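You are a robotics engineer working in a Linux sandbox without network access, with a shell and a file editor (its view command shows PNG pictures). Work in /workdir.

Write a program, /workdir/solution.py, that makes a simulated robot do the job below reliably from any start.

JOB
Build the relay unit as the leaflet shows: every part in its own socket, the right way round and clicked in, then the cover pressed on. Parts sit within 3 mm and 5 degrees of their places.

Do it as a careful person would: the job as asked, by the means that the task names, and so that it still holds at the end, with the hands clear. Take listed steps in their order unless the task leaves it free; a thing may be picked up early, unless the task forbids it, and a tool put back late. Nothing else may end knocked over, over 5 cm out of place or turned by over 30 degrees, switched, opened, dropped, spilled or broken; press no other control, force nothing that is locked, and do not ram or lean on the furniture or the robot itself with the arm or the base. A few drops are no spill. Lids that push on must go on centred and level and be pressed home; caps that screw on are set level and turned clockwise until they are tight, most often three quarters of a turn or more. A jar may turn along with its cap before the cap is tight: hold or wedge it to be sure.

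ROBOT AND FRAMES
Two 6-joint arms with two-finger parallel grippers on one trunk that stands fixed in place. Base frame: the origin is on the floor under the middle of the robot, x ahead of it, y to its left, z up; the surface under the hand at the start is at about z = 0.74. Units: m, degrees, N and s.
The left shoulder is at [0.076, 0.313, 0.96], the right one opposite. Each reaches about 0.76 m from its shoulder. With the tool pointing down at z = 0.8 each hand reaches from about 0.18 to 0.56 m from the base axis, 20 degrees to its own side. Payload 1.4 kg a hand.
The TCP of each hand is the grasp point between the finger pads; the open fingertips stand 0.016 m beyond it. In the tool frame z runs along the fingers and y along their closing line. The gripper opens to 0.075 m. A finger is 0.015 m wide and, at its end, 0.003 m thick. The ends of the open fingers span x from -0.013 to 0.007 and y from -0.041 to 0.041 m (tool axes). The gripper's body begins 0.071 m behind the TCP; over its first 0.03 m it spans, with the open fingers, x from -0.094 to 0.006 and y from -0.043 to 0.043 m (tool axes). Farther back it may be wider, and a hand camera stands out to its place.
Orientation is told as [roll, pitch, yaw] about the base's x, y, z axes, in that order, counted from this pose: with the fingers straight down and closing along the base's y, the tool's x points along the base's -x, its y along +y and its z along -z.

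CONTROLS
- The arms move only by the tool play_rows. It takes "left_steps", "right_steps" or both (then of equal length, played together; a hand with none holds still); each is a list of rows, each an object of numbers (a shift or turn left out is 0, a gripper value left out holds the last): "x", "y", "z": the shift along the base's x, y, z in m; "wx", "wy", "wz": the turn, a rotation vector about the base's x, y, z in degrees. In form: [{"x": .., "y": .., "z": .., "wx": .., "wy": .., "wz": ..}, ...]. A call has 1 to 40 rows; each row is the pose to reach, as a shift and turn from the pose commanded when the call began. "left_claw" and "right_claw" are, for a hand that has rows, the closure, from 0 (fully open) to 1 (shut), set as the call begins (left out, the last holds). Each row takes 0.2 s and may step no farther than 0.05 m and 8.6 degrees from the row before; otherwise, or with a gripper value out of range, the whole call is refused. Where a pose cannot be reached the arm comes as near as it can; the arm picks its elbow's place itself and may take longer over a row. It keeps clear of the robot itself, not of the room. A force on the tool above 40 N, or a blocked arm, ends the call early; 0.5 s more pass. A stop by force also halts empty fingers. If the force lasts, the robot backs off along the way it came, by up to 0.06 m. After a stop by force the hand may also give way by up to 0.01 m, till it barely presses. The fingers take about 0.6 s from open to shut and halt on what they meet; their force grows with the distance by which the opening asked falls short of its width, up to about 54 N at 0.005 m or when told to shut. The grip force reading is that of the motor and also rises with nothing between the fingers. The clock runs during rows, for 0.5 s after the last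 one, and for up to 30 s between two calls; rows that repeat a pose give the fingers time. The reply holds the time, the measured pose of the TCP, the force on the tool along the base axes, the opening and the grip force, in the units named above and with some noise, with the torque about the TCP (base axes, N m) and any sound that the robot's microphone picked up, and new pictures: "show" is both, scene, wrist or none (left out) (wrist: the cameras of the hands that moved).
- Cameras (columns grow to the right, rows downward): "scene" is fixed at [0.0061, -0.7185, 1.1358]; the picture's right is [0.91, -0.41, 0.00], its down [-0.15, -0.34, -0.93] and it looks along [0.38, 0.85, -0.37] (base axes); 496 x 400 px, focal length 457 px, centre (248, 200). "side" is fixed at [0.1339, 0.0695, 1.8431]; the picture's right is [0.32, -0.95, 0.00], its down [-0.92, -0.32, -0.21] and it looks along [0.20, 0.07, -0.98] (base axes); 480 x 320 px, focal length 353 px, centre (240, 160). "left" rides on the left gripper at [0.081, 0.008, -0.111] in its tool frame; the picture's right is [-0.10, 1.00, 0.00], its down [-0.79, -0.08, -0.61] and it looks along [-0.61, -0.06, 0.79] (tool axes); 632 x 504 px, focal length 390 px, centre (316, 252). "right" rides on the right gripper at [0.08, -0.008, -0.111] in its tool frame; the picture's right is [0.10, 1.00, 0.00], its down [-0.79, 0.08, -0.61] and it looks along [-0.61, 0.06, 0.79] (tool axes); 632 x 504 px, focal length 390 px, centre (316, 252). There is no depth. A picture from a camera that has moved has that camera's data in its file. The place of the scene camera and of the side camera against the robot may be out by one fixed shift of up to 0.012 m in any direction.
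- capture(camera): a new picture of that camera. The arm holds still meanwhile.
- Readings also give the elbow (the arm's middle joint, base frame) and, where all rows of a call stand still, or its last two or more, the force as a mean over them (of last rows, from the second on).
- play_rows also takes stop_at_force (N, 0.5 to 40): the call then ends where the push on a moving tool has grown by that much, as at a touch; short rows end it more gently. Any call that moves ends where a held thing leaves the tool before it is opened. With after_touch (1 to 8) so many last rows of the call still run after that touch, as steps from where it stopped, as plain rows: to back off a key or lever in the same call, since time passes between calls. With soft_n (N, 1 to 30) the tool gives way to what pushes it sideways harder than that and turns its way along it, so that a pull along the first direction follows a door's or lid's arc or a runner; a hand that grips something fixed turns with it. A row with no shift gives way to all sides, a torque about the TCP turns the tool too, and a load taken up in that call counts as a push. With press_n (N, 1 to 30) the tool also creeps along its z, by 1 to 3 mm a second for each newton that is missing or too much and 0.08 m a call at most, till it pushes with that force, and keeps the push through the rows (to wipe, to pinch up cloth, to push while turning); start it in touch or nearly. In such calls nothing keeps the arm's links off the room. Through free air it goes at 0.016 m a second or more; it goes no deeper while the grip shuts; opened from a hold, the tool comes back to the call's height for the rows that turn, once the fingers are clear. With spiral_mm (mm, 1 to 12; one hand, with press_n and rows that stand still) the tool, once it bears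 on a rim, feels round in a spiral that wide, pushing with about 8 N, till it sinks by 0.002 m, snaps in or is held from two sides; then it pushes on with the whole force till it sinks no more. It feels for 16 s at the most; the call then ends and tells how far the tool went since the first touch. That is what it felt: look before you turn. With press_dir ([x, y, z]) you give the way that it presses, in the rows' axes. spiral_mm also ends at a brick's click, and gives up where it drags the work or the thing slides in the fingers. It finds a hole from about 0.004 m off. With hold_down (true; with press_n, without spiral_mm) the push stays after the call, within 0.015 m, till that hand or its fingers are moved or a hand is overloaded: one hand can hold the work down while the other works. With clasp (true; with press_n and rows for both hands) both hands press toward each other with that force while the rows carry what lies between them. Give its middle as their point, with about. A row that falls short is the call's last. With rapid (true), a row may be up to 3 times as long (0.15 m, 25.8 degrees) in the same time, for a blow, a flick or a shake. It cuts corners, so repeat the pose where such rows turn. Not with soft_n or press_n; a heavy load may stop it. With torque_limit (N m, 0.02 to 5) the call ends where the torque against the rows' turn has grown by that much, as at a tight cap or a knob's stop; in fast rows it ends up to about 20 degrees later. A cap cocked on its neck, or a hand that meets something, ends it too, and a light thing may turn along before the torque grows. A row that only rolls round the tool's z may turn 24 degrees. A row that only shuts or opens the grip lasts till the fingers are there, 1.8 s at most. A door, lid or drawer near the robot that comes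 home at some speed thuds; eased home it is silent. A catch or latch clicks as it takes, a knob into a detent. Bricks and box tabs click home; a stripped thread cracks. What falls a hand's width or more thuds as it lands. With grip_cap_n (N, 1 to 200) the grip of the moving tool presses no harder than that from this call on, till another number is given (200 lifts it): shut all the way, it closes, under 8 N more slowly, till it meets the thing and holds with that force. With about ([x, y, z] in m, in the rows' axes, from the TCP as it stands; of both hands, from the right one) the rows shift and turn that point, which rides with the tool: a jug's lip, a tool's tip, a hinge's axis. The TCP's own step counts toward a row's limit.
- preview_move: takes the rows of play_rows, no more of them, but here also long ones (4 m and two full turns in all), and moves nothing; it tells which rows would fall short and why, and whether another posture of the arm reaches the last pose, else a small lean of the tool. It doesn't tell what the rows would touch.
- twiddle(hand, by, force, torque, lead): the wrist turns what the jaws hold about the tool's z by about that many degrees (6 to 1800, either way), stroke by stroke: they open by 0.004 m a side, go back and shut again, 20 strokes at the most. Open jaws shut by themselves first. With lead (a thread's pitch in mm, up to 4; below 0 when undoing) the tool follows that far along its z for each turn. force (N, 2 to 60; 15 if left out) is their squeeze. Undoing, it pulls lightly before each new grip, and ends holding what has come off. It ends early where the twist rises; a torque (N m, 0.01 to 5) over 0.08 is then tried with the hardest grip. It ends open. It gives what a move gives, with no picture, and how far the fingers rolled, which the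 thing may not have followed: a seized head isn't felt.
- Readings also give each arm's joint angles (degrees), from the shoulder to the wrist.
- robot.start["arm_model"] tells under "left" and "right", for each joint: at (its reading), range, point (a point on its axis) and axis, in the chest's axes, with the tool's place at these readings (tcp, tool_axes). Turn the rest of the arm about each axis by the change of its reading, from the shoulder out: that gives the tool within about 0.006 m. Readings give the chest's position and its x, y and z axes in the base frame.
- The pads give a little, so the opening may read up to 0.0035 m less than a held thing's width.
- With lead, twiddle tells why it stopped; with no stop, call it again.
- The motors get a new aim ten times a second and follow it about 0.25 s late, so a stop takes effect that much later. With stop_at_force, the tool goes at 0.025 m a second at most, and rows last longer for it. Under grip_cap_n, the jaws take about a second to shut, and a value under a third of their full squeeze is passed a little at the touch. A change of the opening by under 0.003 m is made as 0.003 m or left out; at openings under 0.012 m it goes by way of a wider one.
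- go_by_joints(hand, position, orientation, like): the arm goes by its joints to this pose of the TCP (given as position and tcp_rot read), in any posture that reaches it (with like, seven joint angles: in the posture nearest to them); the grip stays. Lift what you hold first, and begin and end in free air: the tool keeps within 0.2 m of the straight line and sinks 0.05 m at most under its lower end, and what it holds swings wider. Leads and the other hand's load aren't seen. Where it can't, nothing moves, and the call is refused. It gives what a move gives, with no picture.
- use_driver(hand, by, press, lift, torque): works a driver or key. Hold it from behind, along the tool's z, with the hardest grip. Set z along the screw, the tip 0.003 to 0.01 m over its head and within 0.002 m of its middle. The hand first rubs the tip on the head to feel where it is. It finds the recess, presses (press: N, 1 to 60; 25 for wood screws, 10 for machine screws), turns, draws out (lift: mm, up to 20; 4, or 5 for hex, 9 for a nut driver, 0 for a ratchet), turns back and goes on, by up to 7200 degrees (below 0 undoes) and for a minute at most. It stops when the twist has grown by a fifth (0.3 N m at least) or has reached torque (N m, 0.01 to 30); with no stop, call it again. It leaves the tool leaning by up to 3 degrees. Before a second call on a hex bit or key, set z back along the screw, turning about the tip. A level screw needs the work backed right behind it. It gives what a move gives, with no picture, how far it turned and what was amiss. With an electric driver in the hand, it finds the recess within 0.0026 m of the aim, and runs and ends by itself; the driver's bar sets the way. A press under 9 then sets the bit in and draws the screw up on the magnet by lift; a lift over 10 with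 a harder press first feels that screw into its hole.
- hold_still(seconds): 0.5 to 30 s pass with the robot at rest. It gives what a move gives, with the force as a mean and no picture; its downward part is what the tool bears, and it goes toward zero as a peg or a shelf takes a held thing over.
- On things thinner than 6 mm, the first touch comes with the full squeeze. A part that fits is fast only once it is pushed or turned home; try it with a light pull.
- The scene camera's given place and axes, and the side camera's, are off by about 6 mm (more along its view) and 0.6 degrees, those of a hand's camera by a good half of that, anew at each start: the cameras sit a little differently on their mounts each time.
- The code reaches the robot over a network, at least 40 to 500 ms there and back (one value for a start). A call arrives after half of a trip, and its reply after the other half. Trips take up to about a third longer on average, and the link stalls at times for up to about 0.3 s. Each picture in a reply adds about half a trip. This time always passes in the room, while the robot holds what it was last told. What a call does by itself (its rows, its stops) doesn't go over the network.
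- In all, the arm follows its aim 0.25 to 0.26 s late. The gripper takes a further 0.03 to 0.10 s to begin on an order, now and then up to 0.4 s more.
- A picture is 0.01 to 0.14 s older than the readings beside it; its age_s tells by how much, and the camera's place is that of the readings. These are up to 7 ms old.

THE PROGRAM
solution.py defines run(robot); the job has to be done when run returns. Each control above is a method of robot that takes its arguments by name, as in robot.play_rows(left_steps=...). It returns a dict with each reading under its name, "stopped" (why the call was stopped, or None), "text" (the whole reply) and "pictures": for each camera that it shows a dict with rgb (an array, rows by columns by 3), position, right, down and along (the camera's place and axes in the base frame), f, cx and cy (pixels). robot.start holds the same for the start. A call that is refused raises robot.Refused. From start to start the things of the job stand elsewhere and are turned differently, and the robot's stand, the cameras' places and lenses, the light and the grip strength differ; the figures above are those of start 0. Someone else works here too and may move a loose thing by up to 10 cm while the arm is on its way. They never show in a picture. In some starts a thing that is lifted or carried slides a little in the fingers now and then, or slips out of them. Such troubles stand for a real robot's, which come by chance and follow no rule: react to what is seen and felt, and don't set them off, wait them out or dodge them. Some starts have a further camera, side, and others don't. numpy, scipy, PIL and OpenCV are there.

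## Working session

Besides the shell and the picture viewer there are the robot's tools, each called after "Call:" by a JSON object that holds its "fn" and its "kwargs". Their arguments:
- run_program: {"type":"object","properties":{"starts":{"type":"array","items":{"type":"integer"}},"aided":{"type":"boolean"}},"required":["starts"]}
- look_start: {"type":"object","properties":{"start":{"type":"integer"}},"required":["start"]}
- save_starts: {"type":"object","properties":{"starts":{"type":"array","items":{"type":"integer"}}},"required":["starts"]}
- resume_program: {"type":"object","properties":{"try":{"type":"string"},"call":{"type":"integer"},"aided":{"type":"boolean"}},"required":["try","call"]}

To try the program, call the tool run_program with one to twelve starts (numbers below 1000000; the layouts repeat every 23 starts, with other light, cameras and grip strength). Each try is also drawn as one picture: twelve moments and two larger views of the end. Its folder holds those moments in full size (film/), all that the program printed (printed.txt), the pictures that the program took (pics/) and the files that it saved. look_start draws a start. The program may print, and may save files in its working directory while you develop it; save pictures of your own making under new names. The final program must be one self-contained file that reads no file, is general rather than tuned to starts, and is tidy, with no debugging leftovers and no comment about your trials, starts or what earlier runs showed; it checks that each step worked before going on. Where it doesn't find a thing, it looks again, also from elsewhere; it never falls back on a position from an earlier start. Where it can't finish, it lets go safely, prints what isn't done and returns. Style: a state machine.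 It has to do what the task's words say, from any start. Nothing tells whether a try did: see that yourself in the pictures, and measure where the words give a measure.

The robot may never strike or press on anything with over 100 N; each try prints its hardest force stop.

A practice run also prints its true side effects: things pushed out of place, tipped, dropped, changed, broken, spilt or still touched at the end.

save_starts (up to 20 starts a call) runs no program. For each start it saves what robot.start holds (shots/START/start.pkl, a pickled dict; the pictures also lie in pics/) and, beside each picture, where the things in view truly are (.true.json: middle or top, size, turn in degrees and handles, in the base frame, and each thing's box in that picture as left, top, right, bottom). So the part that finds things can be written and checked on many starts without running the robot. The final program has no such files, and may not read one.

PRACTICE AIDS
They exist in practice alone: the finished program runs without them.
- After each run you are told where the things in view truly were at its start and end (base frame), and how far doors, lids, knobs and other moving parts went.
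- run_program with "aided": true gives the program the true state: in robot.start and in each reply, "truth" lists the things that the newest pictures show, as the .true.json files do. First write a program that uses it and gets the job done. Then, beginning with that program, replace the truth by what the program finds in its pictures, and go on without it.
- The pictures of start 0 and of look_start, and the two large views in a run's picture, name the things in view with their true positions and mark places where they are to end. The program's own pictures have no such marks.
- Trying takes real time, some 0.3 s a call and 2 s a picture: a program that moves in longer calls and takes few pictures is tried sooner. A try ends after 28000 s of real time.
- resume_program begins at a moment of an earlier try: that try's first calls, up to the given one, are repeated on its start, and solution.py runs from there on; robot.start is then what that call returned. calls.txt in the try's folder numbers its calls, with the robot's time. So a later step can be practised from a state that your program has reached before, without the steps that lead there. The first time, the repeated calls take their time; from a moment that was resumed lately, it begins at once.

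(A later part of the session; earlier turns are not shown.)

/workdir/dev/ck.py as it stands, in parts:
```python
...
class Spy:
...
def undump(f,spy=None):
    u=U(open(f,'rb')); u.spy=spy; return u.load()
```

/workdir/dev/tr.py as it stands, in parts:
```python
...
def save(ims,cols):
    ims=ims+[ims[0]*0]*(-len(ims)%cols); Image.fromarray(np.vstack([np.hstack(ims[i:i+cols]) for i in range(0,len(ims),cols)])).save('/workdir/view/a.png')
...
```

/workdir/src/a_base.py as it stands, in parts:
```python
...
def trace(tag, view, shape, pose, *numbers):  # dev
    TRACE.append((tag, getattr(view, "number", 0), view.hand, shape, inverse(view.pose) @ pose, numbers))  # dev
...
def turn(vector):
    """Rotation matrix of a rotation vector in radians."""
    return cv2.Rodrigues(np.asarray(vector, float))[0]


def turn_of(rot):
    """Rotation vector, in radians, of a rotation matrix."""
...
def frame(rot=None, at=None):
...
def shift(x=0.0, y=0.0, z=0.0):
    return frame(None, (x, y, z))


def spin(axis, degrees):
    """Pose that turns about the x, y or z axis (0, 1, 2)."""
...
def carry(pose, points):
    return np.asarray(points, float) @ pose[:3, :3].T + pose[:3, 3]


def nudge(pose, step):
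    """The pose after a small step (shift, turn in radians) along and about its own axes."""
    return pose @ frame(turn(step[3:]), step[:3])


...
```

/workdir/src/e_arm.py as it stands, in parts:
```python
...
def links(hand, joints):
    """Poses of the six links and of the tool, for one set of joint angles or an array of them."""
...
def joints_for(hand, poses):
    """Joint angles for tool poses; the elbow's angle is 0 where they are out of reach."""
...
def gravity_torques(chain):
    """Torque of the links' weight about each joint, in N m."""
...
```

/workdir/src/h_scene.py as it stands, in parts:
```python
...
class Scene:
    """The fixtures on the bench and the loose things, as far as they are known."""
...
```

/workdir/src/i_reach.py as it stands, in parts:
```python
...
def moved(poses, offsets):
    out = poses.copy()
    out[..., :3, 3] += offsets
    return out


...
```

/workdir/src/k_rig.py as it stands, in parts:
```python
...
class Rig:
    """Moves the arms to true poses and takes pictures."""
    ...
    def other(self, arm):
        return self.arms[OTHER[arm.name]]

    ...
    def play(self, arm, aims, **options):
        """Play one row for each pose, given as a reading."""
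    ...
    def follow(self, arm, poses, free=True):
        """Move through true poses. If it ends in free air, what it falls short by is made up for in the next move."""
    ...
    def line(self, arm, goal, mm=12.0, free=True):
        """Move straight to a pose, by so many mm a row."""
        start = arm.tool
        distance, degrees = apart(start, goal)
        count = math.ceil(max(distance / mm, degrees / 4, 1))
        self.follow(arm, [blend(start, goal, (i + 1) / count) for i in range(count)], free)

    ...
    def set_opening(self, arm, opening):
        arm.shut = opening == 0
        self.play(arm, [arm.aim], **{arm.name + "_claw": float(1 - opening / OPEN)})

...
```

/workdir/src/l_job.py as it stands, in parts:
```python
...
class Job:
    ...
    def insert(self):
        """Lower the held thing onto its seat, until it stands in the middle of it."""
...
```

Call:
{"fn": "run_program", "kwargs": {"starts": [1,4], "aided": true}}

```text
start 1: the program ran to its end; ended at 863 s after 702 calls; force stops 0; side effects: ru terminal3 is still touched; picture: runs/017_start1/film.png
truly, at the start (base frame, m): relay board middle [0.343, 0.224, 0.769], turned -97.0 degrees; orange relay middle [0.404, 0.448, 0.746], turned 36.0 degrees; red fuse middle [0.582, -0.049, 0.742], turned -61.0 degrees; terminal block middle [0.577, -0.273, 0.748], turned -138.0 degrees; blue relay middle [0.498, 0.286, 0.763], turned -94.0 degrees; yellow fuse middle [0.489, -0.355, 0.75], turned -113.0 degrees; terminal block middle [0.433, -0.249, 0.755], turned -74.0 degrees; blue relay middle [0.536, 0.236, 0.754], turned 93.0 degrees; blue fuse middle [0.476, -0.154, 0.747], turned 52.0 degrees; terminal block middle [0.329, -0.071, 0.748], turned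 83.0 degrees; orange relay middle [0.501, 0.334, 0.763], turned -94.0 degrees; green fuse middle [0.572, 0.055, 0.742], turned -80.0 degrees; terminal block middle [0.573, -0.317, 0.747], turned -44.0 degrees; radio module middle [0.57, 0.32, 0.756], turned 79.0 degrees; heat sink middle [0.57, 0.156, 0.75], turned 109.0 degrees; clear cover middle [0.304, -0.269, 0.763], turned -115.0 degrees
truly, at the end (base frame, m): relay board middle [0.433, 0.0, 0.775], turned -90.0 degrees; orange relay middle [0.433, -0.072, 0.78], turned -90.0 degrees; red fuse middle [0.582, -0.049, 0.742], turned -61.0 degrees; terminal block middle [0.254, -0.084, 0.748], turned -130.0 degrees; blue relay middle [0.432, 0.041, 0.78], turned -90.0 degrees; yellow fuse middle [0.482, 0.053, 0.769], turned -90.0 degrees; terminal block middle [0.39, 0.072, 0.775], turned -91.0 degrees; blue relay middle [0.433, -0.041, 0.78], turned -89.0 degrees; blue fuse middle [0.476, -0.154, 0.747], turned 52.0 degrees; terminal block middle [0.28, -0.001, 0.748], turned 49.0 degrees; orange relay middle [0.432, 0.072, 0.78], turned -90.0 degrees; green fuse middle [0.572, 0.055, 0.742], turned -80.0 degrees; terminal block middle [0.567, -0.317, 0.776], turned -44.0 degrees; radio module middle [0.569, 0.32, 0.756], turned 79.0 degrees; heat sink middle [0.57, 0.156, 0.75], turned 109.0 degrees; clear cover middle [0.304, -0.269, 0.763], turned -115.0 degrees
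calls 702 troubles 11 done xxxxx-x--x------ 469s

start 4: the program ran to its end; ended at 96 s after 55 calls; force stops 0; side effects: ru board is still touched; picture: runs/017_start4/film.png
truly, at the start (base frame, m): relay board middle [0.362, 0.248, 0.767], turned 170.0 degrees; orange relay middle [0.541, 0.41, 0.746], turned 64.0 degrees; red fuse middle [0.529, -0.237, 0.75], turned 171.0 degrees; terminal block middle [0.605, 0.134, 0.747], turned 2.0 degrees; blue relay middle [0.53, 0.217, 0.754], turned -45.0 degrees; yellow fuse middle [0.385, -0.126, 0.742], turned 104.0 degrees; terminal block middle [0.545, -0.307, 0.755], turned -78.0 degrees; blue relay middle [0.49, 0.2, 0.763], turned -92.0 degrees; blue fuse middle [0.597, -0.165, 0.75], turned -116.0 degrees; terminal block middle [0.721, -0.311, 0.747], turned -144.0 degrees; orange relay middle [0.661, 0.353, 0.746], turned -144.0 degrees; green fuse middle [0.766, -0.232, 0.742], turned -88.0 degrees; terminal block middle [0.446, -0.27, 0.747], turned -106.0 degrees; radio module middle [0.602, 0.216, 0.751], turned -69.0 degrees; heat sink middle [0.451, 0.139, 0.75], turned 175.0 degrees; clear cover middle [0.339, -0.297, 0.763], turned -86.0 degrees
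truly, at the end (base frame, m): relay board middle [0.36, 0.251, 0.829], turned 170.0 degrees; orange relay middle [0.541, 0.41, 0.746], turned 64.0 degrees; red fuse middle [0.529, -0.237, 0.75], turned 171.0 degrees; terminal block middle [0.605, 0.134, 0.747], turned 2.0 degrees; blue relay middle [0.53, 0.217, 0.754], turned -45.0 degrees; yellow fuse middle [0.385, -0.126, 0.742], turned 104.0 degrees; terminal block middle [0.545, -0.307, 0.755], turned -78.0 degrees; blue relay middle [0.49, 0.2, 0.763], turned -92.0 degrees; blue fuse middle [0.597, -0.165, 0.75], turned -116.0 degrees; terminal block middle [0.721, -0.311, 0.747], turned -144.0 degrees; orange relay middle [0.661, 0.353, 0.746], turned -144.0 degrees; green fuse middle [0.766, -0.232, 0.742], turned -88.0 degrees; terminal block middle [0.446, -0.27, 0.747], turned -106.0 degrees; radio module middle [0.602, 0.216, 0.751], turned -69.0 degrees; heat sink middle [0.451, 0.139, 0.75], turned 175.0 degrees; clear cover middle [0.339, -0.297, 0.763], turned -86.0 degrees
in run
    try: state=state(); row=row if spy.tag=='recover' else 0
               ~~~~~^^
  File "/workdir/src/l_job.py", line 393, in put_aside
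    spot = min(self.planner(thing).free_spots(), key=lambda spot: np.linalg.norm(spot - shoulder(arm.name)))
ValueError: min() iterable argument is empty

calls 55 troubles 3 done ---------------- 49s
```

```bash
cd /workdir; grep -v -E "close in|^    (held|thing) " runs/017_start1/log.txt | cut -c1-150 | awk 'NR<=260' | cut -c1-130 | grep -v -E "down|first|leant (10|16) " | sed -n 12,200p
```

```text
    pushed [ 0.8  0.1  0.3 -0.4  0.3 -0.1]
    seated [ 0.8  0.3 -0.2 -0.3 -0.  -0.1]
[69] 61s choose board
[69] 62s inspect orange relay
[71] 65s pick orange relay
    plan left insert 0.57 tilt 0.00 grasp 0.13 13.00
    gripped 12.00 of 13.00 off [ 0.3 -0.3 -0.4  0.   0.4  0.4]
[84] 71s hold orange relay
    plan left insert 0.22
[85] 71s insert orange relay
    lowered [-0.1 -1.1  7.2 -0.5 -0.  -0.1] [ 0.8 -0.6  3.2] 0
    touched [-0.  -0.6  6.4 -0.5 -0.  -0.1] 0.63
[100] 80s push orange relay
    leant 22 -1.93 [-1.   0.5 20.8] 1 ['heard: snap']
    pushed [-0.  -0.2  0.4 -0.3  0.4  0.2]
    seated [-0.1 -0.7  1.6  0.   0.7  0.3]
[108] 85s choose orange relay
[108] 86s inspect blue relay
[110] 89s pick blue relay
    plan left insert 0.64 tilt 0.00 grasp 0.18 29.00
    gripped 28.00 of 29.00 off [-0.7  0.2 -0.9 -0.1  0.2  0.1]
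[126] 97s hold blue relay
    plan left insert 0.30
[127] 98s insert blue relay
    lowered [ 0.2  0.   6.   0.2 -0.4  0.3] [ 0.1 -0.3  3.9] 1
    touched [-0.   0.   6.4  0.2 -0.4  0.3] 0.10
[142] 108s push blue relay
    pushed [-2.   0.3  0.9  0.7  1.9  0.4]
    seated [-0.9  0.1  2.1  0.3 -1.1  0. ]
[149] 112s choose blue relay
[149] 112s inspect blue relay
[151] 116s pick blue relay
    plan left hand over 3.17 tilt 0.00 grasp 0.28 29.00
    gripped 28.00 of 29.00 off [ 0.7  0.5 -0.5 -0.1  0.1 -0. ]
[159] 121s hold blue relay
    plan left hand over 2.69
[160] 122s hand_over blue relay
    meet 0.74 [ 1.5 -2.1  3.   0.9  3.6 -0.2]
    meet 0.70 [-0.5 -0.1 -1.5 -0.1 -0.1 -0.2]
    meet 0.70 [ 0.3 -0.3 -0.5 -0.2 -0.7 -0.5]
    meet 0.68 [ 0.   0.2 -0.1 -0.  -0.2 -0.2]
    meet 0.68 [ 0.   0.5 -0.2 -0.2 -0.1 -0.1]
    meet 0.68 [-0.1  0.5  0.4  0.1 -0.1 -0.1]
    meet 0.68 [-0.   0.   0.2  0.1  0.1  0.1]
    meet 0.66 [-0.6 -1.2  0.   0.1  0.   0.1]
    meet 0.66 [-0.1 -0.1  0.1  0.1  0.   0.1]
    meet 0.66 [ 0.5  0.5 -0.2 -0.   0.  -0. ]
    meet 0.66 [-0.  -0.2 -0.1 -0.1 -0.1 -0.1]
    meet 0.66 [ 0.2  0.6  0.2  0.  -0.1 -0.1]
    gripped 12.30 of 13.00 off [ 1.3  0.6  1.  -0.3 -0.2 -0.3]
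[192] 140s hold blue relay
    plan right insert 0.56
[193] 140s insert blue relay
    lowered [ 0.1 -0.5  6.6 -0.  -0.2  0.4] [-0.7 -0.9  3.5] 2
    touched [ 0.1 -0.3  6.4 -0.  -0.2  0.4] 0.37
[201] 146s push blue relay
    leant 22 -2.34 [-1.8 -1.  20.8] 3 ['heard: snap']
    pushed [ 0.  -1.7  3.3  1.3  0.5  0.8]
    seated [ 0.1 -1.4  1.9 -0.9  0.1  0.2]
[209] 152s choose blue relay
[209] 152s inspect orange relay
[212] 155s pick orange relay
    plan left hand over 3.00 tilt 0.00 grasp 0.34 29.00
    gripped 28.00 of 29.00 off [-0.5 -1.  -0.7 -0.1 -0.2 -0.3]
[221] 159s hold orange relay
    plan left hand over 2.51
[222] 160s hand_over orange relay
    meet 0.76 [ 1.4 -2.3  3.   0.9  3.1 -0.4]
    meet 0.73 [-0.9 -1.3 -1.2  0.1  0.5  0.3]
    meet 0.68 [ 0.3  0.4 -0.2 -0.  -0.3 -0. ]
    meet 0.68 [ 0.6  1.4  0.4  0.  -0.4 -0.3]
    meet 0.69 [ 0.2  0.4  0.1 -0.2 -0.1 -0.3]
    meet 0.69 [-0.1  0.4 -0.2 -0.3 -0.3 -0.3]
    meet 0.69 [-0.1 -0.3  0.3  0.1  0.1  0.2]
    meet 0.69 [-0.6 -1.9 -1.1 -0.2  0.2 -0. ]
    meet 0.67 [ 0.2  0.6  0.  -0.1 -0.2 -0.4]
    meet 0.68 [-0.1  0.4  0.2  0.1  0.1  0.3]
    meet 0.68 [-0.1 -0.2 -0.3 -0.  -0.2 -0.2]
    meet 0.69 [-0.1 -0.1 -0.1 -0.  -0.  -0.1]
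    gripped 12.30 of 13.00 off [ 0.7  0.6  0.6 -0.4  0.  -0.2]
[254] 178s hold orange relay
    plan right insert 0.39
[255] 179s insert orange relay
    lowered [ 0.2 -0.8  7.3 -0.1  0.2 -0.3] [-0.7  0.   3.5] 3
    touched [ 0.1  0.1  6.4 -0.1  0.2 -0.3] 0.17
[265] 186s push orange relay
    leant 22 -3.43 [ 0.5  1.  20.1] 4 ['heard: snap']
    pushed [-0.1  0.  -0.2 -0.5  1.8 -0.4]
    seated [ 0.  -1.3  1.6  0.1  1.3 -0.5]
[273] 192s choose orange relay
[273] 192s inspect red fuse
    review 517.26 0.92 [ 0.  1. -0.]
[278] 198s pick red fuse
TROUBLE 278 pick no way to take the red fuse
[278] 198s recover red fuse
[280] 199s choose red fuse
[280] 199s inspect yellow fuse
    review 426.83 0.91 [ 0.  1. -0.]
[284] 203s pick yellow fuse
    plan right hand over 6.22 tilt 0.00 grasp 1.76 19.00
    gripped 17.40 of 19.00 off [-0.8 -0.2 -0.4 -0.1 -0.1  0. ]
[298] 209s hold yellow fuse
    plan right hand over 3.55
[299] 210s hand_over yellow fuse
    meet 0.77 [-1.2  2.  -0.2 -0.1 -3.7  0.4]
    meet 0.73 [-1.3 -0.5 -2.2 -0.  -0.1  0.2]
    meet 0.71 [-0.4 -0.2  0.8 -0.9  1.2  0.5]
    meet 0.71 [ 2.2  0.4  1.3 -0.   0.  -0.1]
    meet 0.70 [-0.   0.1 -0.2  0.2 -0.1 -0. ]
    meet 0.72 [-0.2 -0.3 -0.1 -0.2  0.1 -0. ]
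    meet 0.71 [-0.1  0.1  0.1  0.  -0.1 -0. ]
    meet 0.68 [-1.6 -0.6 -1.1  0.1  0.2  0.3]
    meet 0.70 [-0.1  0.2 -0.1 -0.1  0.1  0.1]
    gripped 3.90 of 4.50 off [ 0.8 -0.1  0.2  0.3 -0.1  0.2]
[325] 223s hold yellow fuse
    plan left insert 0.95
[326] 223s insert yellow fuse
    lowered [-0.5  0.8  9.  -1.4  0.1 -0.6] [1.5 0.  3.2] 4
    touched [ 2.   0.5  7.1 -1.4  0.1 -0.6] 1.99
    lowered [ 1.2  0.9  7.6 -0.2 -0.5  0. ] [ 1.5 -0.3  4.2] 4
    touched [ 1.8  0.8  7.1 -0.2 -0.5  0. ] 1.79
    lowered [-3.4  4.2  2.   0.9  0.8  0.6] [ 0.  -0.6  0.9] 4
[369] 249s push yellow fuse
    leant 22 -1.14 [ 0.4 -1.4 20.1] 4 []
    leant 28 -3.61 [ 0.5 -0.4 25.1] 4 []
    leant 34 1.04 [ 1.2 -0.3  0.7] 4 ['stops so far: 1', 'stopped in row 5 (left hand): the arm was blocked; the commanded pose is
    pushed [-3.9  6.4  0.2  3.4  5.9  0.7]
    seated [-9.8  4.3 -3.   2.7  6.7  3.6]
[379] 256s choose yellow fuse
[379] 256s inspect blue fuse
    review 480.40 0.93 [-0.4  0.9  0.2]
[384] 262s pick blue fuse
TROUBLE 384 pick no way to take the blue fuse
[384] 262s recover blue fuse
[386] 263s choose blue fuse
[386] 263s inspect green fuse
[389] 267s pick green fuse
TROUBLE 389 pick no way to take the green fuse
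[389] 267s recover green fuse
[391] 268s choose green fuse
[391] 273s inspect terminal block
[394] 278s pick terminal block
    plan right hand over 4.89 tilt 0.00 grasp 0.68 16.00
    gripped 14.80 of 16.00 off [ 0.2  0.1  0.6 -0.1 -0.2  0. ]
[402] 283s hold terminal block
    plan right hand over 4.32
[403] 284s hand_over terminal block
    meet 0.69 [-2.3  0.2  4.7  1.3 -0.3  0.8]
    meet 0.68 [-1.5 -0.3 -2.4 -0.5  0.1  0. ]
    meet 0.68 [-0.2 -0.  -0.8 -0.  -0.2  0.1]
    meet 0.65 [-0.8  0.1 -2.  -0.2 -0.  -0.1]
    meet 0.64 [-1.  -0.  -2.4  0.4  0.2 -0.3]
    meet 0.64 [-0.9  0.5 -2.2  0.5  0.1 -0.3]
    meet 0.64 [-0.9  0.8 -2.5  0.6  0.1 -0.3]
    meet 0.64 [-1.4  0.4 -2.8  0.6  0.1 -0.3]
    gripped 0.00 of 14.00 off [ 1.3  0.  -3.2  1.   0.  -0.1]
TROUBLE 424 hand_over the fingers did not close on the part as they should
[424] 297s recover terminal block
[424] 297s hold terminal block
    plan right hand over 4.29
[425] 298s hand_over terminal block
    meet 0.67 [-1.6  0.5 -0.5 -1.5 -2.1  0.6]
    meet 0.66 [-4.   1.5  2.  -3.4 -0.1 -2. ]
    meet 0.67 [-3.5  0.8  3.5 -1.   0.1 -1.3]
    meet 0.66 [-0.6  0.6  0.9 -0.7  0.1 -0.8]
    meet 0.63 [-2.   0.6  1.5 -1.1  0.2 -1.5]
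    meet 0.63 [-1.6  0.1  0.6 -0.4  0.  -0.4]
    meet 0.62 [-0.4  0.4  0.8 -0.2  0.3 -0.1]
    meet 0.63 [ 0.7  0.6  1.4 -0.2 -0.2 -0.3]
    meet 0.62 [ 0.1 -0.2 -0.4 -0.2 -0.1 -0.3]
    meet 0.59 [-0.6  0.9  0.8 -0.6  0.  -0.4]
    meet 0.58 [-0.3 -0.3 -0.3  0.   0.   0.1]
    meet 0.59 [-0.1  0.1 -0.4 -0.   0.2 -0.2]
    meet 0.60 [-0.1  0.   0.1 -0.  -0.1  0. ]
    meet 0.59 [ 0.2 -0.1  0.3  0.   0.  -0.1]
    gripped 0.00 of 14.00 off [ 0.5  1.6  1.  -0.2  0.  -0.3]
TROUBLE 460 hand_over the fingers did not close on the part as they should
[460] 317s recover terminal block
[460] 317s hold terminal block
    plan right hand over 4.42
[461] 319s hand_over terminal block
    meet 0.58 [ 4.7  3.5 -5.5 -0.7 -1.7  1.1]
    meet 0.63 [-2.2 -0.2  1.1  0.1 -1.7  2.1]
    meet 0.63 [ 0.5  0.2 -0.1  0.3 -0.4  0.3]
    meet 0.63 [-0.  -0.1  0.3  0.2 -0.5 -0.2]
    meet 0.62 [ 0.2 -0.  -0.2  0.1 -0.   0.4]
    meet 0.62 [ 0.1  0.   0.  -0.  -0.1 -0.1]
    meet 0.61 [ 0.   0.3 -0.   0.1 -0.   0. ]
    meet 0.62 [ 0.1 -0.   0.1 -0.2 -0.1 -0.2]
```

```bash
cd /workdir; head -40 runs/017_start4/log.txt | cut -c1-150
```

```text
[0] 1s survey 
[31] 33s choose 
[31] 33s inspect board
    thing board 0.83 [-0.9 -0.2  1.4 -0.1 -0.4  0.1]
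[33] 37s pick board
    plan left insert 1.85 tilt 15.01 grasp 0.49 27.90
    thing board 0.85 [-0.5  0.  -1.7  5.2  0.2  0.1]
    thing board 0.83 [ 0.2  0.8  0.1  5.2  0.1 -0.1]
    close in 28 [-1.8 -1.2  0.4] 0.34
    thing board 0.83 [-0.2  1.5 -0.2  5.3  0.1 -0.1]
    close in 28 [-0.  -1.5  1.1] 0.38
    thing board 0.83 [-0.   1.   0.1  5.2  0.1 -0. ]
    close in 28 [-0.  -1.5  1.1] 0.36
    thing board 0.84 [ 0.3  1.   0.1  5.2  0.1 -0. ]
    close in 28 [-0.6 -1.1  1.4] 0.21
    thing board 0.84 [-0.1  1.7  0.   5.2  0.1 -0.1]
    close in 28 [-0.4 -1.6  1. ] 0.52
    down [ 2.5 -0.3  2.8] 0.00
    down [-0.3 -0.   0.3] 0.00
    gripped 27.80 of 27.90 off [-0.2 -0.3 -0.3 -0.   0.   0.1]
[50] 46s hold board
    held 0.80 [-0.4  0.1 -0.8  0.1  5.3  0.1]
    plan left None inf
TROUBLE 51 hold no way on with the board
[51] 46s recover board
[53] 48s hold board
    held 0.80 [ 0. -0. -0. -0. -0. -0.]
    plan left None inf
TROUBLE 54 hold no way on with the board
[54] 48s recover board
[54] 48s hold board
    held 0.80 [-0. -0.  0.  0. -0. -0.]
    plan left None inf
TROUBLE 55 hold no way on with the board
[55] 49s recover board
[55] 49s put_aside board
Traceback (most recent call last):
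  File "/workdir/dev/devrun.py", line 19, in run
    try: state=state(); row=row if spy.tag=='recover' else 0
               ~~~~~^^
```

```bash
cd /workdir; awk '/^\[326\]/,/^\[379\]/' runs/017_start1/log.txt | grep -v "thing board" | cut -c1-110 | head -70; python dev/tr.py 017_start1 328 336 339 352 369 376 z=400 m=40 tag=held
```

```text
[326] 223s insert yellow fuse
    held 0.85 [ 0.   0.1  0.1  0.6 -1.1  0.3]
    held 0.83 [ 0.1  0.  -0.  -0.  -0.7 -0.2]
    close in 11 [-1.8  1.6 -2.1] 0.84
    held 0.76 [ 0.2 -0.2 -0.1 -0.9 -0.9  0. ]
    close in 11 [-1.1  0.3  0.5] 1.40
    held 0.76 [ 0.2  0.  -0.1  0.  -0.9  0. ]
    close in 11 [-0.9  0.3  0.9] 1.01
    held 0.77 [ 0.3 -0.2 -0.  -1.  -1.   0.1]
    close in 11 [-0.9  0.1  1.1] 1.69
    held 0.73 [ 0.2  0.5  0.2  2.6 -1.3 -0.3]
    close in 11 [-0.7 -0.2  1.4] 2.86
    held 0.74 [ 0.1 -0.4  0.  -2.  -0.3  0.2]
    lowered [-0.5  0.8  9.  -1.4  0.1 -0.6] [1.5 0.  3.2] 4
    touched [ 2.   0.5  7.1 -1.4  0.1 -0.6] 1.99
    held 0.68 [-0.2 -0.2  0.2 -0.4  0.5  0.1]
    close in 11 [-0.2 -0.   3.6] 1.07
    held 0.66 [-0.2 -0.   0.1  0.1  0.4  0.2]
    close in 11 [-0.6 -2.6  3.1] 0.68
    held 0.72 [-0.1 -0.   0.1 -0.6  0.2  0.1]
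    close in 11 [-0.1 -1.3  1.1] 0.73
    held 0.75 [-0.4  0.7  0.3  2.8  0.7 -0. ]
    close in 11 [-1.2 -0.4  0.4] 3.06
    held 0.74 [-0.1 -0.5  0.1 -1.8 -0.1 -0.1]
    close in 11 [-2.3  1.8 -4.3] 1.43
    held 0.71 [-0.  -0.1  0.1  0.1  0.1  0. ]
    lowered [ 1.2  0.9  7.6 -0.2 -0.5  0. ] [ 1.5 -0.3  4.2] 4
    touched [ 1.8  0.8  7.1 -0.2 -0.5  0. ] 1.79
    held 0.75 [-0.4  0.5  0.6  1.9  0.4 -0.5]
    close in 11 [ 0.9 -1.2  3.4] 1.33
    held 0.83 [-0.1 -0.6  0.2 -2.3  0.   0.6]
    close in 11 [-1.6  0.2 -3.9] 1.79
    held 0.70 [-0.1 -0.   0.2  0.3 -0.1 -0.2]
    close in 11 [-0.3 -1.1  4.8] 0.50
    held 0.71 [-0.1 -0.   0.1  0.   0.1 -0.1]
    close in 11 [ 0.4 -0.5  3.5] 0.60
    held 0.73 [-0.1  0.   0.1 -0.3  0.   0.2]
    close in 11 [-1.1  0.7  0.2] 0.43
    held 0.73 [-0.  -0.   0.1  0.4 -0.1  0.1]
    lowered [-3.4  4.2  2.   0.9  0.8  0.6] [ 0.  -0.6  0.9] 4
[369] 249s push yellow fuse
    leant 10 0.55 [-4.6  2.3  8.7] 4 []
    leant 16 -0.29 [ 4.6 -3.2 15.1] 4 []
    leant 22 -1.14 [ 0.4 -1.4 20.1] 4 []
    leant 28 -3.61 [ 0.5 -0.4 25.1] 4 []
    leant 34 1.04 [ 1.2 -0.3  0.7] 4 ['stops so far: 1', 'stopped in row 5 (left hand): the arm was blocked; t
    held 0.75 [-0.9  0.   3.5  0.8 -4.6 -0.3]
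    pushed [-3.9  6.4  0.2  3.4  5.9  0.7]
    thing yellow fuse 0.58 [-3.   2.7 -2.1 -0.   0.1  2.9]
    seated [-9.8  4.3 -3.   2.7  6.7  3.6]
[379] 256s choose yellow fuse
```

View /workdir/view/a.png

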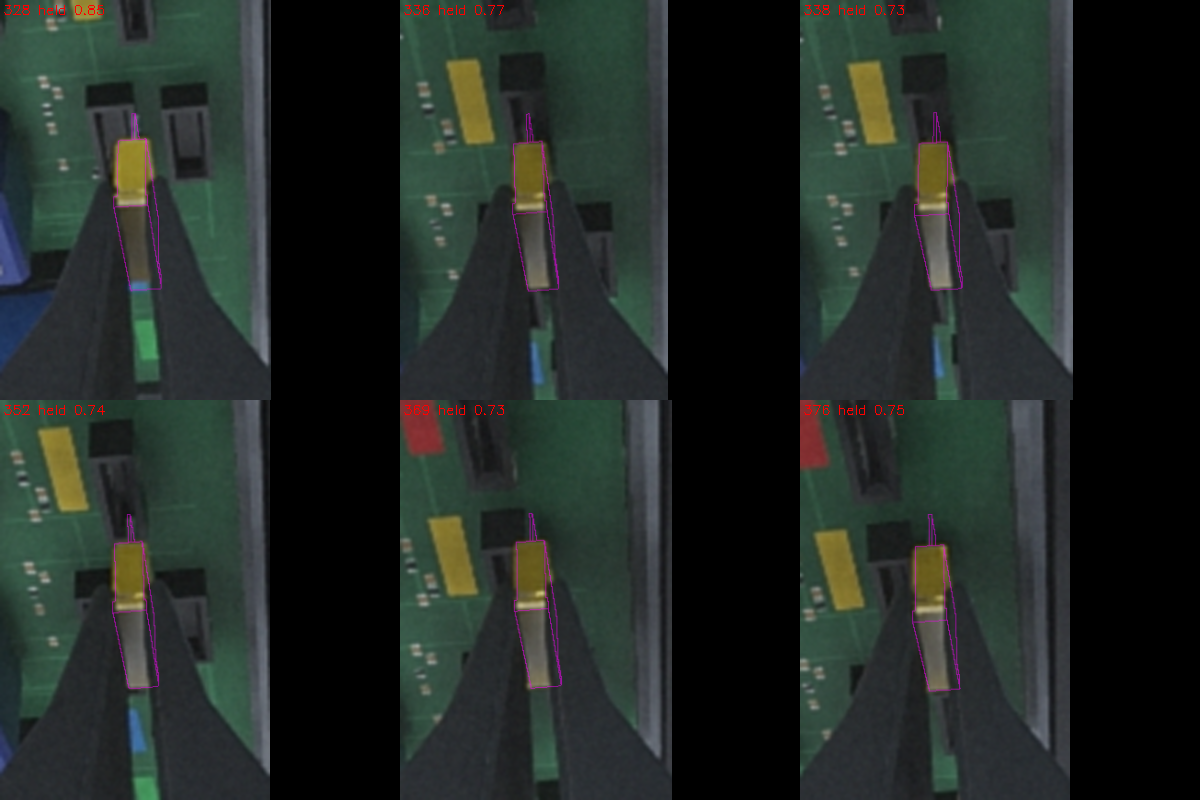

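```bash
cd /workdir; python - <<'EOF'
import sys; sys.path.insert(0,'dev'); import ck, numpy as np
np.set_printoptions(precision=1,suppress=True,linewidth=170)
T,L=ck.undump('runs/017_start1/trace.pkl')
prev=None
for l in L:
    if 327<=l['n']<=375 and l['call']!='capture':
        row,n=l['kw']['left_steps']; p=np.array(l['left_position'])*1000
        print(l['n'],n,np.round([row[k]*1000 for k in 'xyz'],1),np.round([row[k] for k in ('wx','wy','wz')],1),'->',p-prev if prev is not None else '',np.array(l['left_joint angles'])[[0,1,3,4,5,6]])
        prev=p
print([l['text'] for l in L if l['n']==374][0][-600:])
EOF
python dev/tr.py 017_start1 405 409 413 417 422 458 z=400 m=10 tag=meet
```

```text
327 15 [136.7 101.4 -54.8] [-5.1 53.  55. ] ->  [ 30.9  53.9  58.8  61.   75.6 -58.8]
329 4 [  0.3   0.6 -29.7] [-1.2  1.2 -0.2] -> [  1.6  -0.2 -28.6] [ 30.3  56.1  61.2  56.5  74.1 -59.2]
331 2 [-0.4  1.1 -1.6] [-0.6  0.4  0.2] -> [-0.7  1.2 -2.1] [ 30.   56.4  61.3  56.6  73.4 -59.4]
333 2 [-0.4  0.1  0. ] [-1.  -0.9  0.4] -> [-0.6 -0.2 -0.6] [ 29.9  54.9  64.3  53.8  73.1 -59.1]
335 2 [0.  0.4 0.4] [-1. -0. -0.] -> [ 0.2  0.5 -0.3] [ 29.4  54.7  64.8  53.4  72.  -59.3]
337 2 [-0.2  0.4  0.2] [-1.  -1.2  0.2] -> [-0.9  0.4 -0.5] [ 29.3  52.4  69.4  49.1  71.6 -59.2]
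339 3 [ 0.7  0.1 -4.7] [-1.2  2.6 -0.6] -> [ 0.5 -0.4 -0.4] [ 28.6  54.3  66.   52.3  69.4 -60.3]
340 4 [ -8.3   5.8 -10.5] [1.7 1.4 0.1] -> [ 0.1  0.7 -0.4] [ 28.5  54.2  66.1  52.3  69.4 -60.4]
342 4 [ 9.  -5.5 14. ] [-1.8 -1.8 -0.1] -> [0.6 0.3 0.4] [ 28.4  54.4  65.6  52.8  69.3 -60.6]
343 2 [-1.3  2.1  3.3] [-0.1 -1.4  0.6] -> [-1.3  1.5 -0.1] [ 28.5  52.5  69.5  49.4  69.7 -60.2]
345 2 [ 0.2 -0.4  2.1] [ 0.6 -0.6  0.1] -> [-0.1  1.1  0.6] [ 28.7  52.3  69.4  49.7  70.7 -59.7]
347 2 [-0.1 -1.9  2.2] [ 0.2 -0.3 -0.4] -> [-1.  -1.4  1.8] [ 29.   52.1  69.4  49.8  71.  -59.9]
349 2 [ 0.6 -0.8  0.3] [ 0.2 -0.6  0. ] -> [ 1.  -1.2  1. ] [ 29.2  51.6  70.2  48.8  71.6 -59.8]
351 2 [ 0.6 -0.3  0.5] [ 0.7  2.8 -0.9] -> [ 2.6 -0.9  5. ] [ 29.1  54.5  63.3  55.3  71.  -61. ]
353 5 [-1.3  1.8 -8.6] [-0.1 -1.2  1. ] -> [-1.9  0.6 -8.1] [ 29.1  53.5  67.2  51.3  71.1 -59.9]
354 4 [ -8.    5.  -12.1] [1.4 2.3 0.1] -> [-0.2  0.3 -0.4] [ 29.1  53.6  67.2  51.3  71.1 -59.9]
356 4 [ 8.7 -6.  13.7] [-1.8 -1.9 -0.1] -> [ 0.4 -0.1  0.5] [ 29.   53.6  67.1  51.4  70.9 -59.8]
357 2 [-0.9  1.6  3.6] [ 0.5 -0.2 -0.1] -> [-1.9  2.5  0.5] [ 29.   53.6  66.9  52.3  71.3 -59.9]
359 2 [ 1.6 -1.   2.5] [ 0.3  1.4 -0.4] -> [ 2.7 -1.6  7.3] [ 29.   54.7  63.   55.9  71.3 -60.3]
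361 2 [-0.7  0.2 -2.7] [ 0.  -2.   0.1] -> [-2.   0.6 -8.6] [ 29.3  53.8  66.9  52.   71.8 -60.2]
363 2 [-0.1 -0.9  3.1] [-0.1 -0.2  0.2] -> [-0.8 -0.4  1.4] [ 29.4  53.7  66.6  52.4  71.9 -60.1]
365 2 [ 0.7 -0.   2.1] [-0.1 -0.3  0.3] -> [ 1.8 -0.2  2.9] [ 29.3  53.2  66.9  51.9  71.9 -59.7]
367 3 [ 0.1  0.5 -5.8] [ 0.1 -0.3 -0.1] -> [ 3.   0.9 -1.9] [ 29.1  53.1  67.6  50.6  72.3 -59.7]
368 4 [ -5.5   6.9 -10.9] [1.5 1.6 0.4] -> [-1.5  3.  -6.5] [ 29.2  53.5  68.4  50.   73.1 -59.6]
370 5 [-14.6  12.5 -26.9] [3.3 3.2 0.2] -> [-0.6  1.  -1.7] [ 29.2  53.6  68.5  50.   73.4 -59.6]
371 5 [-15.5  10.8 -19.9] [ 2.8  3.1 -0. ] -> [-0.9  0.1 -0.8] [ 29.4  53.5  68.8  49.8  73.8 -59.5]
372 5 [-16.4  10.4 -18.1] [ 2.6  3.  -0.1] -> [-1.1  0.9 -0.8] [ 29.5  53.2  69.5  49.3  74.2 -59.4]
373 5 [-17.   11.2 -16.4] [ 2.5  3.  -0.1] -> [-2.7  1.8 -2.3] [ 29.6  53.2  70.   49.4  74.5 -59.4]
374 5 [-17.3  11.1 -15.7] [ 2.4  3.  -0.2] -> [ 5.7 -5.2  4.1] [ 29.7  52.5  70.6  47.4  74.3 -59.3]
375 4 [-0. -0.  0.] [0. 0. 0.] -> [0.2 0.6 0.1] [ 29.7  52.5  70.7  47.4  74.5 -59.3]
ition: [0.2848, -0.4273, 0.95]
right_tcp_rot: [-1.0, -0.8, -27.0]
right_contact_force: [-0.1, -0.1, 0.6]
right_mean force: [0.72, -0.49, 0.23]
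right_ft_torque: [0.0, -0.01, -0.02]
right_opening: 0.0274
right_finger_force: 0.0
right_joint angles: [-28.6, 6.2, 0.0, 104.8, 68.2, 91.0, -1.6]
right_elbow: [0.102, -0.3229, 1.222]
left joints allow a turn about the tool's z of: [50.0, -180.0]
chest position: [0.0001, 0.0, 0.9601]
chest axes: [[1.0, 0.0, 0.0], [0.0, 1.0, 0.0], [0.0, 0.0, 1.0]]
stops so far: 1
stopped in row 5 (left hand): the arm was blocked; the commanded pose is now the measured one
```

View /workdir/view/a.png

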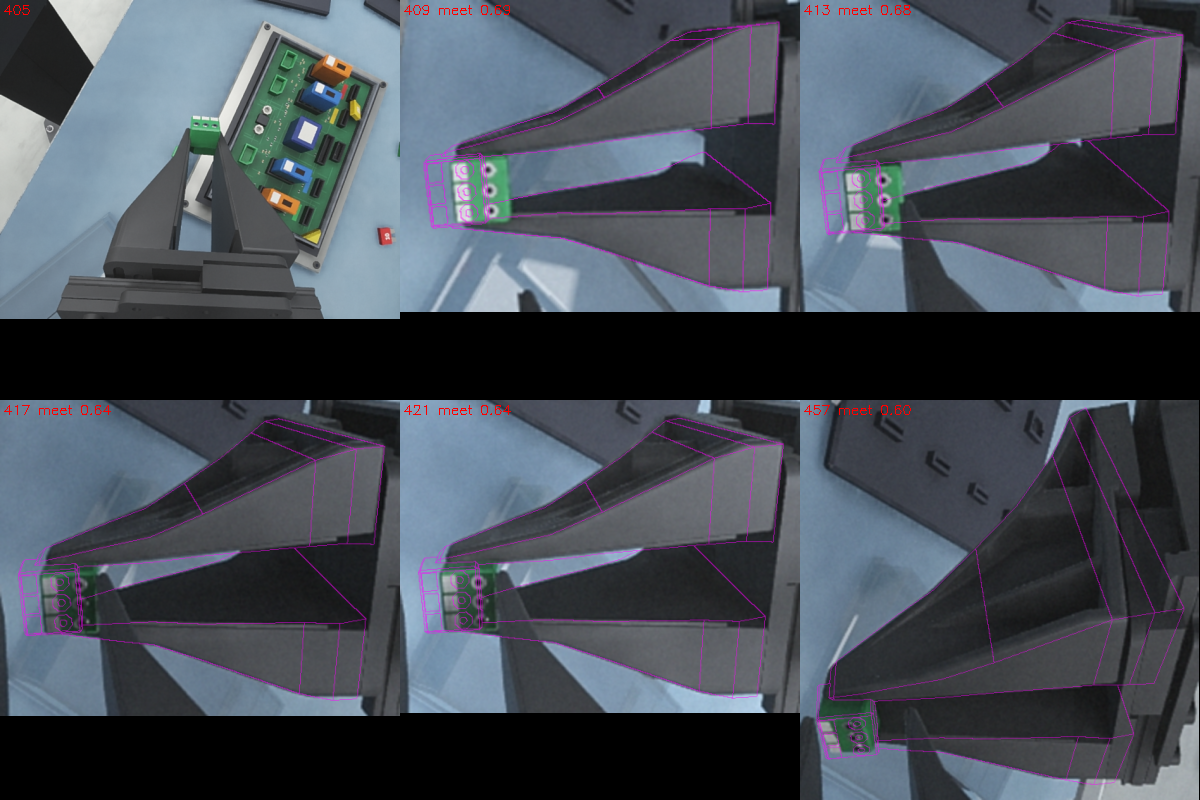

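```bash
cd /workdir; cat > dev/t30.py <<'EOF'
import sys; sys.path.insert(0,'/workdir/dev'); import ck, numpy as np, pickle
from k_rig import *
np.set_printoptions(precision=2,suppress=True,linewidth=170)
def rd(l,h):
    r,p,y=l[h+'_tcp_rot']; return shift(*1000*np.array(l[h+'_position']))@spin(2,y)@spin(1,p)@spin(0,r)@spin(1,180)
def series(run,h):
    T,L=ck.undump(f'/workdir/runs/{run}/trace.pkl'); L=[l for l in L if l['call']!='capture']; cmd=None; out=[]
    for l in L:
        if cmd is None: cmd=rd(l,h); last=cmd; 
        if h+'_steps' in l['kw']:
            row,n=l['kw'][h+'_steps']; c0=cmd
            cmd=frame(turn(np.radians([row[k] for k in ('wx','wy','wz')]))@cmd[:3,:3],cmd[:3,3]+[1000*row[k] for k in 'xyz'])
            if l['stopped']: cmd=rd(l,h)
            out.append((l['n'],joints_for(h,cmd),joints_for(h,rd(l,h)),np.linalg.norm(l[h+'_contact_force']),n,gravity_torques(links(h,joints_for(h,rd(l,h))))))
    return out
if __name__=='__main__':
    import matplotlib
EOF
python - <<'EOF'
import sys; sys.path.insert(0,'/workdir/dev')
from t30 import *
from PIL import Image
im=np.full((600,1200,3),255,np.uint8)
for r,h in enumerate(('left','right')):
    S=series('017_start1',h); C=np.array([s[1] for s in S]); R=np.array([s[2] for s in S]); F=np.array([s[3] for s in S]); G=np.array([s[5] for s in S])
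    E=C-R; dR=np.diff(R,axis=0,prepend=R[:1]); ok=F<2.0
    print(h,len(S),ok.sum())
    for j in range(6):
        up=ok&(dR[:,j]>0.25); dn=ok&(dR[:,j]<-0.25)
        print(j,'up %.2f+-%.2f'%(E[up,j].mean(),E[up,j].std()),'down %.2f+-%.2f'%(E[dn,j].mean(),E[dn,j].std()),up.sum(),dn.sum())
        x0=j*200+100; y0=r*300+150; cv2.line(im,(x0-95,y0),(x0+95,y0),(200,200,200)); cv2.line(im,(x0,y0-140),(x0,y0+140),(200,200,200))
        for d,e in zip(dR[ok,j],E[ok,j]): cv2.circle(im,(int(x0+np.arcsinh(d*4)*14),int(y0-e*(200 if j<3 else 100))),1,(0,0,200),-1)
Image.fromarray(im).save('/workdir/view/a.png')
EOF
```

```text
left 271 166
0 up -0.31+-1.85 down -0.35+-0.85 25 39
1 up 0.77+-0.96 down -0.43+-0.41 54 34
2 up -2.00+-2.64 down -0.79+-0.79 55 41
3 up -0.12+-0.60 down 1.16+-2.59 43 76
4 up 0.22+-1.59 down -0.72+-1.85 48 30
5 up 0.39+-1.27 down -0.29+-0.79 41 40
right 152 88
0 up -0.03+-0.18 down -0.21+-0.16 17 19
1 up 0.07+-0.19 down -0.27+-0.37 24 27
2 up 0.07+-0.33 down 0.01+-0.39 30 26
3 up 0.04+-0.31 down -0.11+-0.38 25 39
4 up 0.09+-0.19 down -0.16+-0.18 18 16
5 up 0.24+-0.15 down -0.06+-0.26 16 31
```

View /workdir/view/a.png

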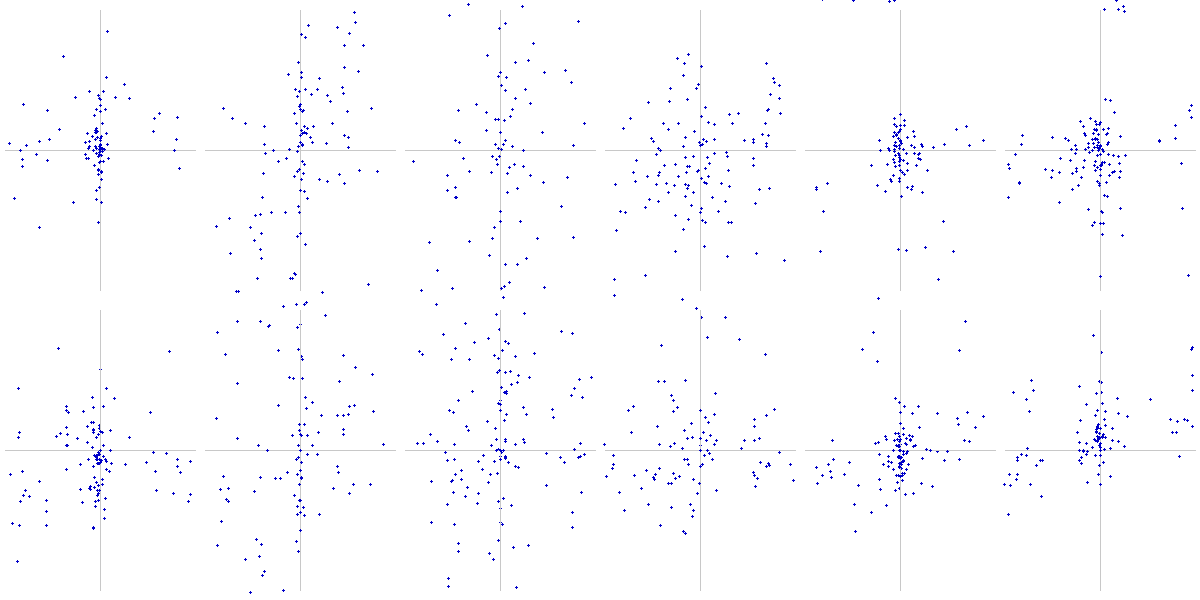

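```bash
cd /workdir; python - <<'EOF'
import sys; sys.path.insert(0,'/workdir/dev')
from t30 import *
S=series('017_start1','left'); p=None
for n,c,r,f,k,g in S:
    if 303<=n<=367 and p is not None:
        e=(links('left',c)[-1]-links('left',r)[-1])[:3,3]
        print(n,k,'dcmd',np.round(c-p[0],1),'err',c-r,'mm',np.round(e,1),'%.1f'%f)
    p=(c,r)
EOF
```

```text
303 24 dcmd [-79.6  -1.8  21.2 -53.6  14.6  77.3] err [ 0.03 -0.12  0.34 -0.35  0.24  0.39] mm [ 0.3  1.  -0.1] 1.4
304 6 dcmd [-18.1  -0.4   4.8 -12.1   3.3  17.3] err [ 0.26 -0.19  0.24 -0.2  -0.23  0.62] mm [0.9 0.8 0.3] 3.3
306 4 dcmd [ 3.9  5.8 -2.3 -3.9 -6.1  2.7] err [ 0.22  0.28 -0.34 -0.24 -0.22  0.22] mm [ 2.  -1.6  0.6] 2.4
308 3 dcmd [ 1.   3.6 -1.4 -2.5 -0.7  0.5] err [ 0.26  0.19 -0.04 -0.04 -0.35 -0.06] mm [ 1.   0.4 -1.4] 1.3
310 2 dcmd [-0.7  0.5 -0.9  1.3  1.7 -1.6] err [-0.03  0.27 -0.19 -0.09  0.13 -0.07] mm [ 0.5 -0.8 -0.4] 2.6
312 2 dcmd [-0.6  0.1 -0.2  0.2  0.6 -0.3] err [-0.07  0.24 -0.21 -0.01  0.34  0.05] mm [ 0.7 -0.5 -0. ] 2.5
314 2 dcmd [-0.  -0.   0.2 -0.3  0.1  0.2] err [-0.11  0.22  0.01  0.04 -0.05 -0.05] mm [-0.9 -0.2 -1.8] 1.5
316 2 dcmd [-0.1  0.1 -0.1  0.4 -0.  -0.1] err [-0.08  0.06  0.03  0.11  0.04  0.07] mm [-0.6  0.2 -0.8] 1.1
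318 3 dcmd [ 0.7  2.9 -1.2 -1.8 -0.5  0.6] err [ 0.26  0.07 -0.11 -0.15 -0.29  0.5 ] mm [ 1.6 -0.5  0.4] 1.5
320 2 dcmd [ 0.4  0.   0.2 -0.7 -0.2  0.2] err [ 0.1   0.13  0.09 -0.66 -0.11  0.21] mm [ 1.  -1.   0.2] 2.1
322 1 dcmd [0. 0. 0. 0. 0. 0.] err [ 0.29  0.08 -0.09 -0.35 -0.37 -0.28] mm [ 1.7 -0.4  0.3] 1.1
327 15 dcmd [ 31.4  36.8 -66.5  63.2 -27.9 -38.7] err [ 0.14  0.37 -0.09 -0.2  -0.13 -0.01] mm [ 0.8  0.4 -2.6] 6.8
329 4 dcmd [ 0.7  2.4  2.4 -4.2 -1.7  0.7] err [ 0.2   0.6  -0.29  0.27 -0.31  0.34] mm [-0.5  1.3 -3.7] 8.0
331 2 dcmd [ 0.3 -0.   0.5 -0.3 -0.7  0.1] err [ 0.22  0.28  0.22 -0.24 -0.33  0.2 ] mm [-0.2  1.2 -3.1] 3.4
333 2 dcmd [ 0.1 -1.7  3.3 -3.  -0.4 -0.3] err [ 0.29  0.12  0.39 -0.35 -0.41  0.24] mm [ 0.   1.5 -2.5] 2.0
335 2 dcmd [ 0.3 -0.6  1.1 -0.9 -0.8  0.3] err [ 0.19 -0.33  1.07 -0.91 -0.17  0.25] mm [-0.1  1.5 -1.8] 3.1
337 2 dcmd [ 0.1 -1.8  3.5 -3.3 -0.3 -0.1] err [ 0.21  0.21 -0.13  0.16 -0.1   0.31] mm [ 0.5  1.5 -1.2] 2.8
339 3 dcmd [ 0.9  2.6 -3.8  3.3 -2.5  1.3] err [ 0.36  1.02 -0.63  0.31 -0.38  0.48] mm [ 0.8  2.  -5.4] 10.4
340 4 dcmd [-0.2  0.5  1.5 -0.   0.9 -0.2] err [0.13 1.47 0.82 0.32 0.51 0.14] mm [ -7.6   7.1 -15.5] 3.5
342 4 dcmd [ 0.2 -1.1 -1.2 -0.1 -0.7  0.2] err [ 0.2   0.12  0.23 -0.33 -0.09  0.21] mm [ 0.7  1.3 -1.9] 1.3
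343 2 dcmd [-0.1 -2.3  3.6 -2.8  0.7 -0.6] err [ 0.14 -0.21  0.02  0.21  0.26  0.06] mm [0.7 1.9 1.5] 3.3
345 2 dcmd [-0.3 -0.4  0.1 -0.1  0.9 -0.3] err [ 0.06 -0.53  0.29 -0.17  0.08  0.16] mm [1.  0.4 3. ] 3.7
347 2 dcmd [-0.3 -0.1 -0.4  0.3  0.4  0.1] err [ 0.04 -0.31 -0.21  0.11  0.14  0.16] mm [ 1.9 -0.2  3.4] 1.7
349 2 dcmd [-0.2 -0.3  0.5 -0.7  0.5 -0.2] err [ 0.08 -0.06 -0.54  0.49  0.06  0.11] mm [1.5 0.2 2.7] 1.8
351 2 dcmd [ 0.3  3.4 -6.6  6.3 -0.9  1.1] err [ 0.14  0.33 -0.2   0.24 -0.22 -0.06] mm [-0.5  0.8 -1.8] 3.9
353 5 dcmd [-0.1 -1.4  4.6 -4.7  0.6 -1. ] err [ 0.11 -0.02  0.54 -0.45  0.3   0.14] mm [ 0.1  2.1 -2.2] 2.9
354 4 dcmd [ 0.   1.5 -0.   1.2  0.2 -0.1] err [ 0.08  1.43  0.51  0.69  0.51 -0.03] mm [ -7.7   6.7 -13.9] 4.5
356 4 dcmd [ 0.1 -1.1 -1.  -0.3 -0.6  0.2] err [ 0.13  0.29 -0.39  0.33 -0.05  0.2 ] mm [ 0.6  0.9 -0.7] 1.4
357 2 dcmd [-0.1 -0.6  0.2  0.5  0.5  0.1] err [ 0.01 -0.28 -0.03 -0.07  0.18  0.21] mm [ 1.6 -0.1  2.4] 1.3
359 2 dcmd [ 0.1  2.1 -4.5  4.  -0.5  0.5] err [ 0.17  0.61 -0.57  0.35 -0.31  0.34] mm [ 0.5  0.5 -2.4] 2.3
361 2 dcmd [-0.4 -2.1  4.5 -4.3  1.  -0.4] err [ 0.04 -0.52  0.17 -0.22  0.22 -0.02] mm [1.8 0.1 3.5] 9.8
363 2 dcmd [-0.1 -0.4  0.   0.1  0.1 -0.3] err [ 0.07 -0.89  0.47 -0.61  0.13 -0.2 ] mm [ 2.5 -0.4  5.2] 1.8
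365 2 dcmd [ 0.  -0.4  0.2 -0.2  0.1 -0.3] err [-0.01 -0.65  0.19 -0.14  0.21 -0.05] mm [ 1.4 -0.2  4.4] 2.4
367 3 dcmd [-0.   0.2  1.  -1.3  0.2  0.1] err [-0.18 -0.43  0.67 -0.35  0.09  0.06] mm [-1.6 -0.6  0.5] 9.8
```

```bash
cd /workdir; cat > solution.py <<'EOF'
import sys; sys.path.insert(0,'/workdir/dev')
import devrun,ck
from l_job import *
np.set_printoptions(precision=1,suppress=True,linewidth=170)
def run(robot):
    spy=ck.Spy(robot); rig=Rig(spy,Scene()); arm=rig.arms['left']; rng=np.random.default_rng(0); out=open('log.txt','w')
    rig.set_opening(arm,0)
    P=[shift(470,40,870)@spin(2,25)@spin(1,180), shift(560,0,870)@spin(2,-28)@spin(1,162)@spin(2,40), shift(380,100,870)@spin(2,-20)@spin(1,180)]
    def J(p): return joints_for('left',p)
    def F(q): return list(links('left',np.array(q))[-1])
    def direct(g): return [g,g]
    def vertical(g): return [moved(g,h*UP) for h in (8,14,14,11,8,5,2,0,0)]
    def quick(g): return [moved(g,h*UP) for h in (14,14,7,0,0)]
    def loop(g):
        q=J(g); d=J(moved(g,14*UP))-q; d=np.where(np.abs(d)<(.5,1,1.5,1.5,.8,.8),np.sign(d+[1,0,0,0,-1,1])*np.array((.5,1,1.5,1.5,.8,.8)),d)
        return F([q+s*d for s in (.6,1,1,.8,.6,.4,.2,0,0)])
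    def dither(g):
        q=J(g); d=np.array([.5,1,-1.2,1,.8,.8])
        return F([q+s*d for s in (-1,.85,-.7,.6,-.5,.4,-.3,.2,-.1,0,0)])
    def dither2(g):
        q=J(g); d=np.array([.5,1,1,1,.8,.8])
        return F([q+s*d for s in (-1,-1,.8,.8,-.6,-.6,.45,.45,-.3,-.3,.15,0,0)])
    for p in P:
        rig.follow(arm,arm.way(arm.tool,p,FURNITURE,rig.other(arm),10),False); print('posture',J(p),file=out)
        for m in (direct,vertical,quick,loop,dither,dither2):
            E=[]
            for i in range(7):
                g=nudge(p,rng.normal(size=6)*np.r_[1.2,1.2,1.2,.3,.3,.3]*STEP_UNITS); rig.play(arm,m(g))
                E.append(np.r_[carry(arm.reading,TIP)-carry(g,TIP),np.degrees(turn_of(arm.reading[:3,:3]@g[:3,:3].T))])
            E=np.array(E); print('%9s'%m.__name__,'mean',E.mean(0)[:3],'std',np.round(E.std(0),2).tolist(),file=out,flush=True)
EOF
```

```text
(no output)
```

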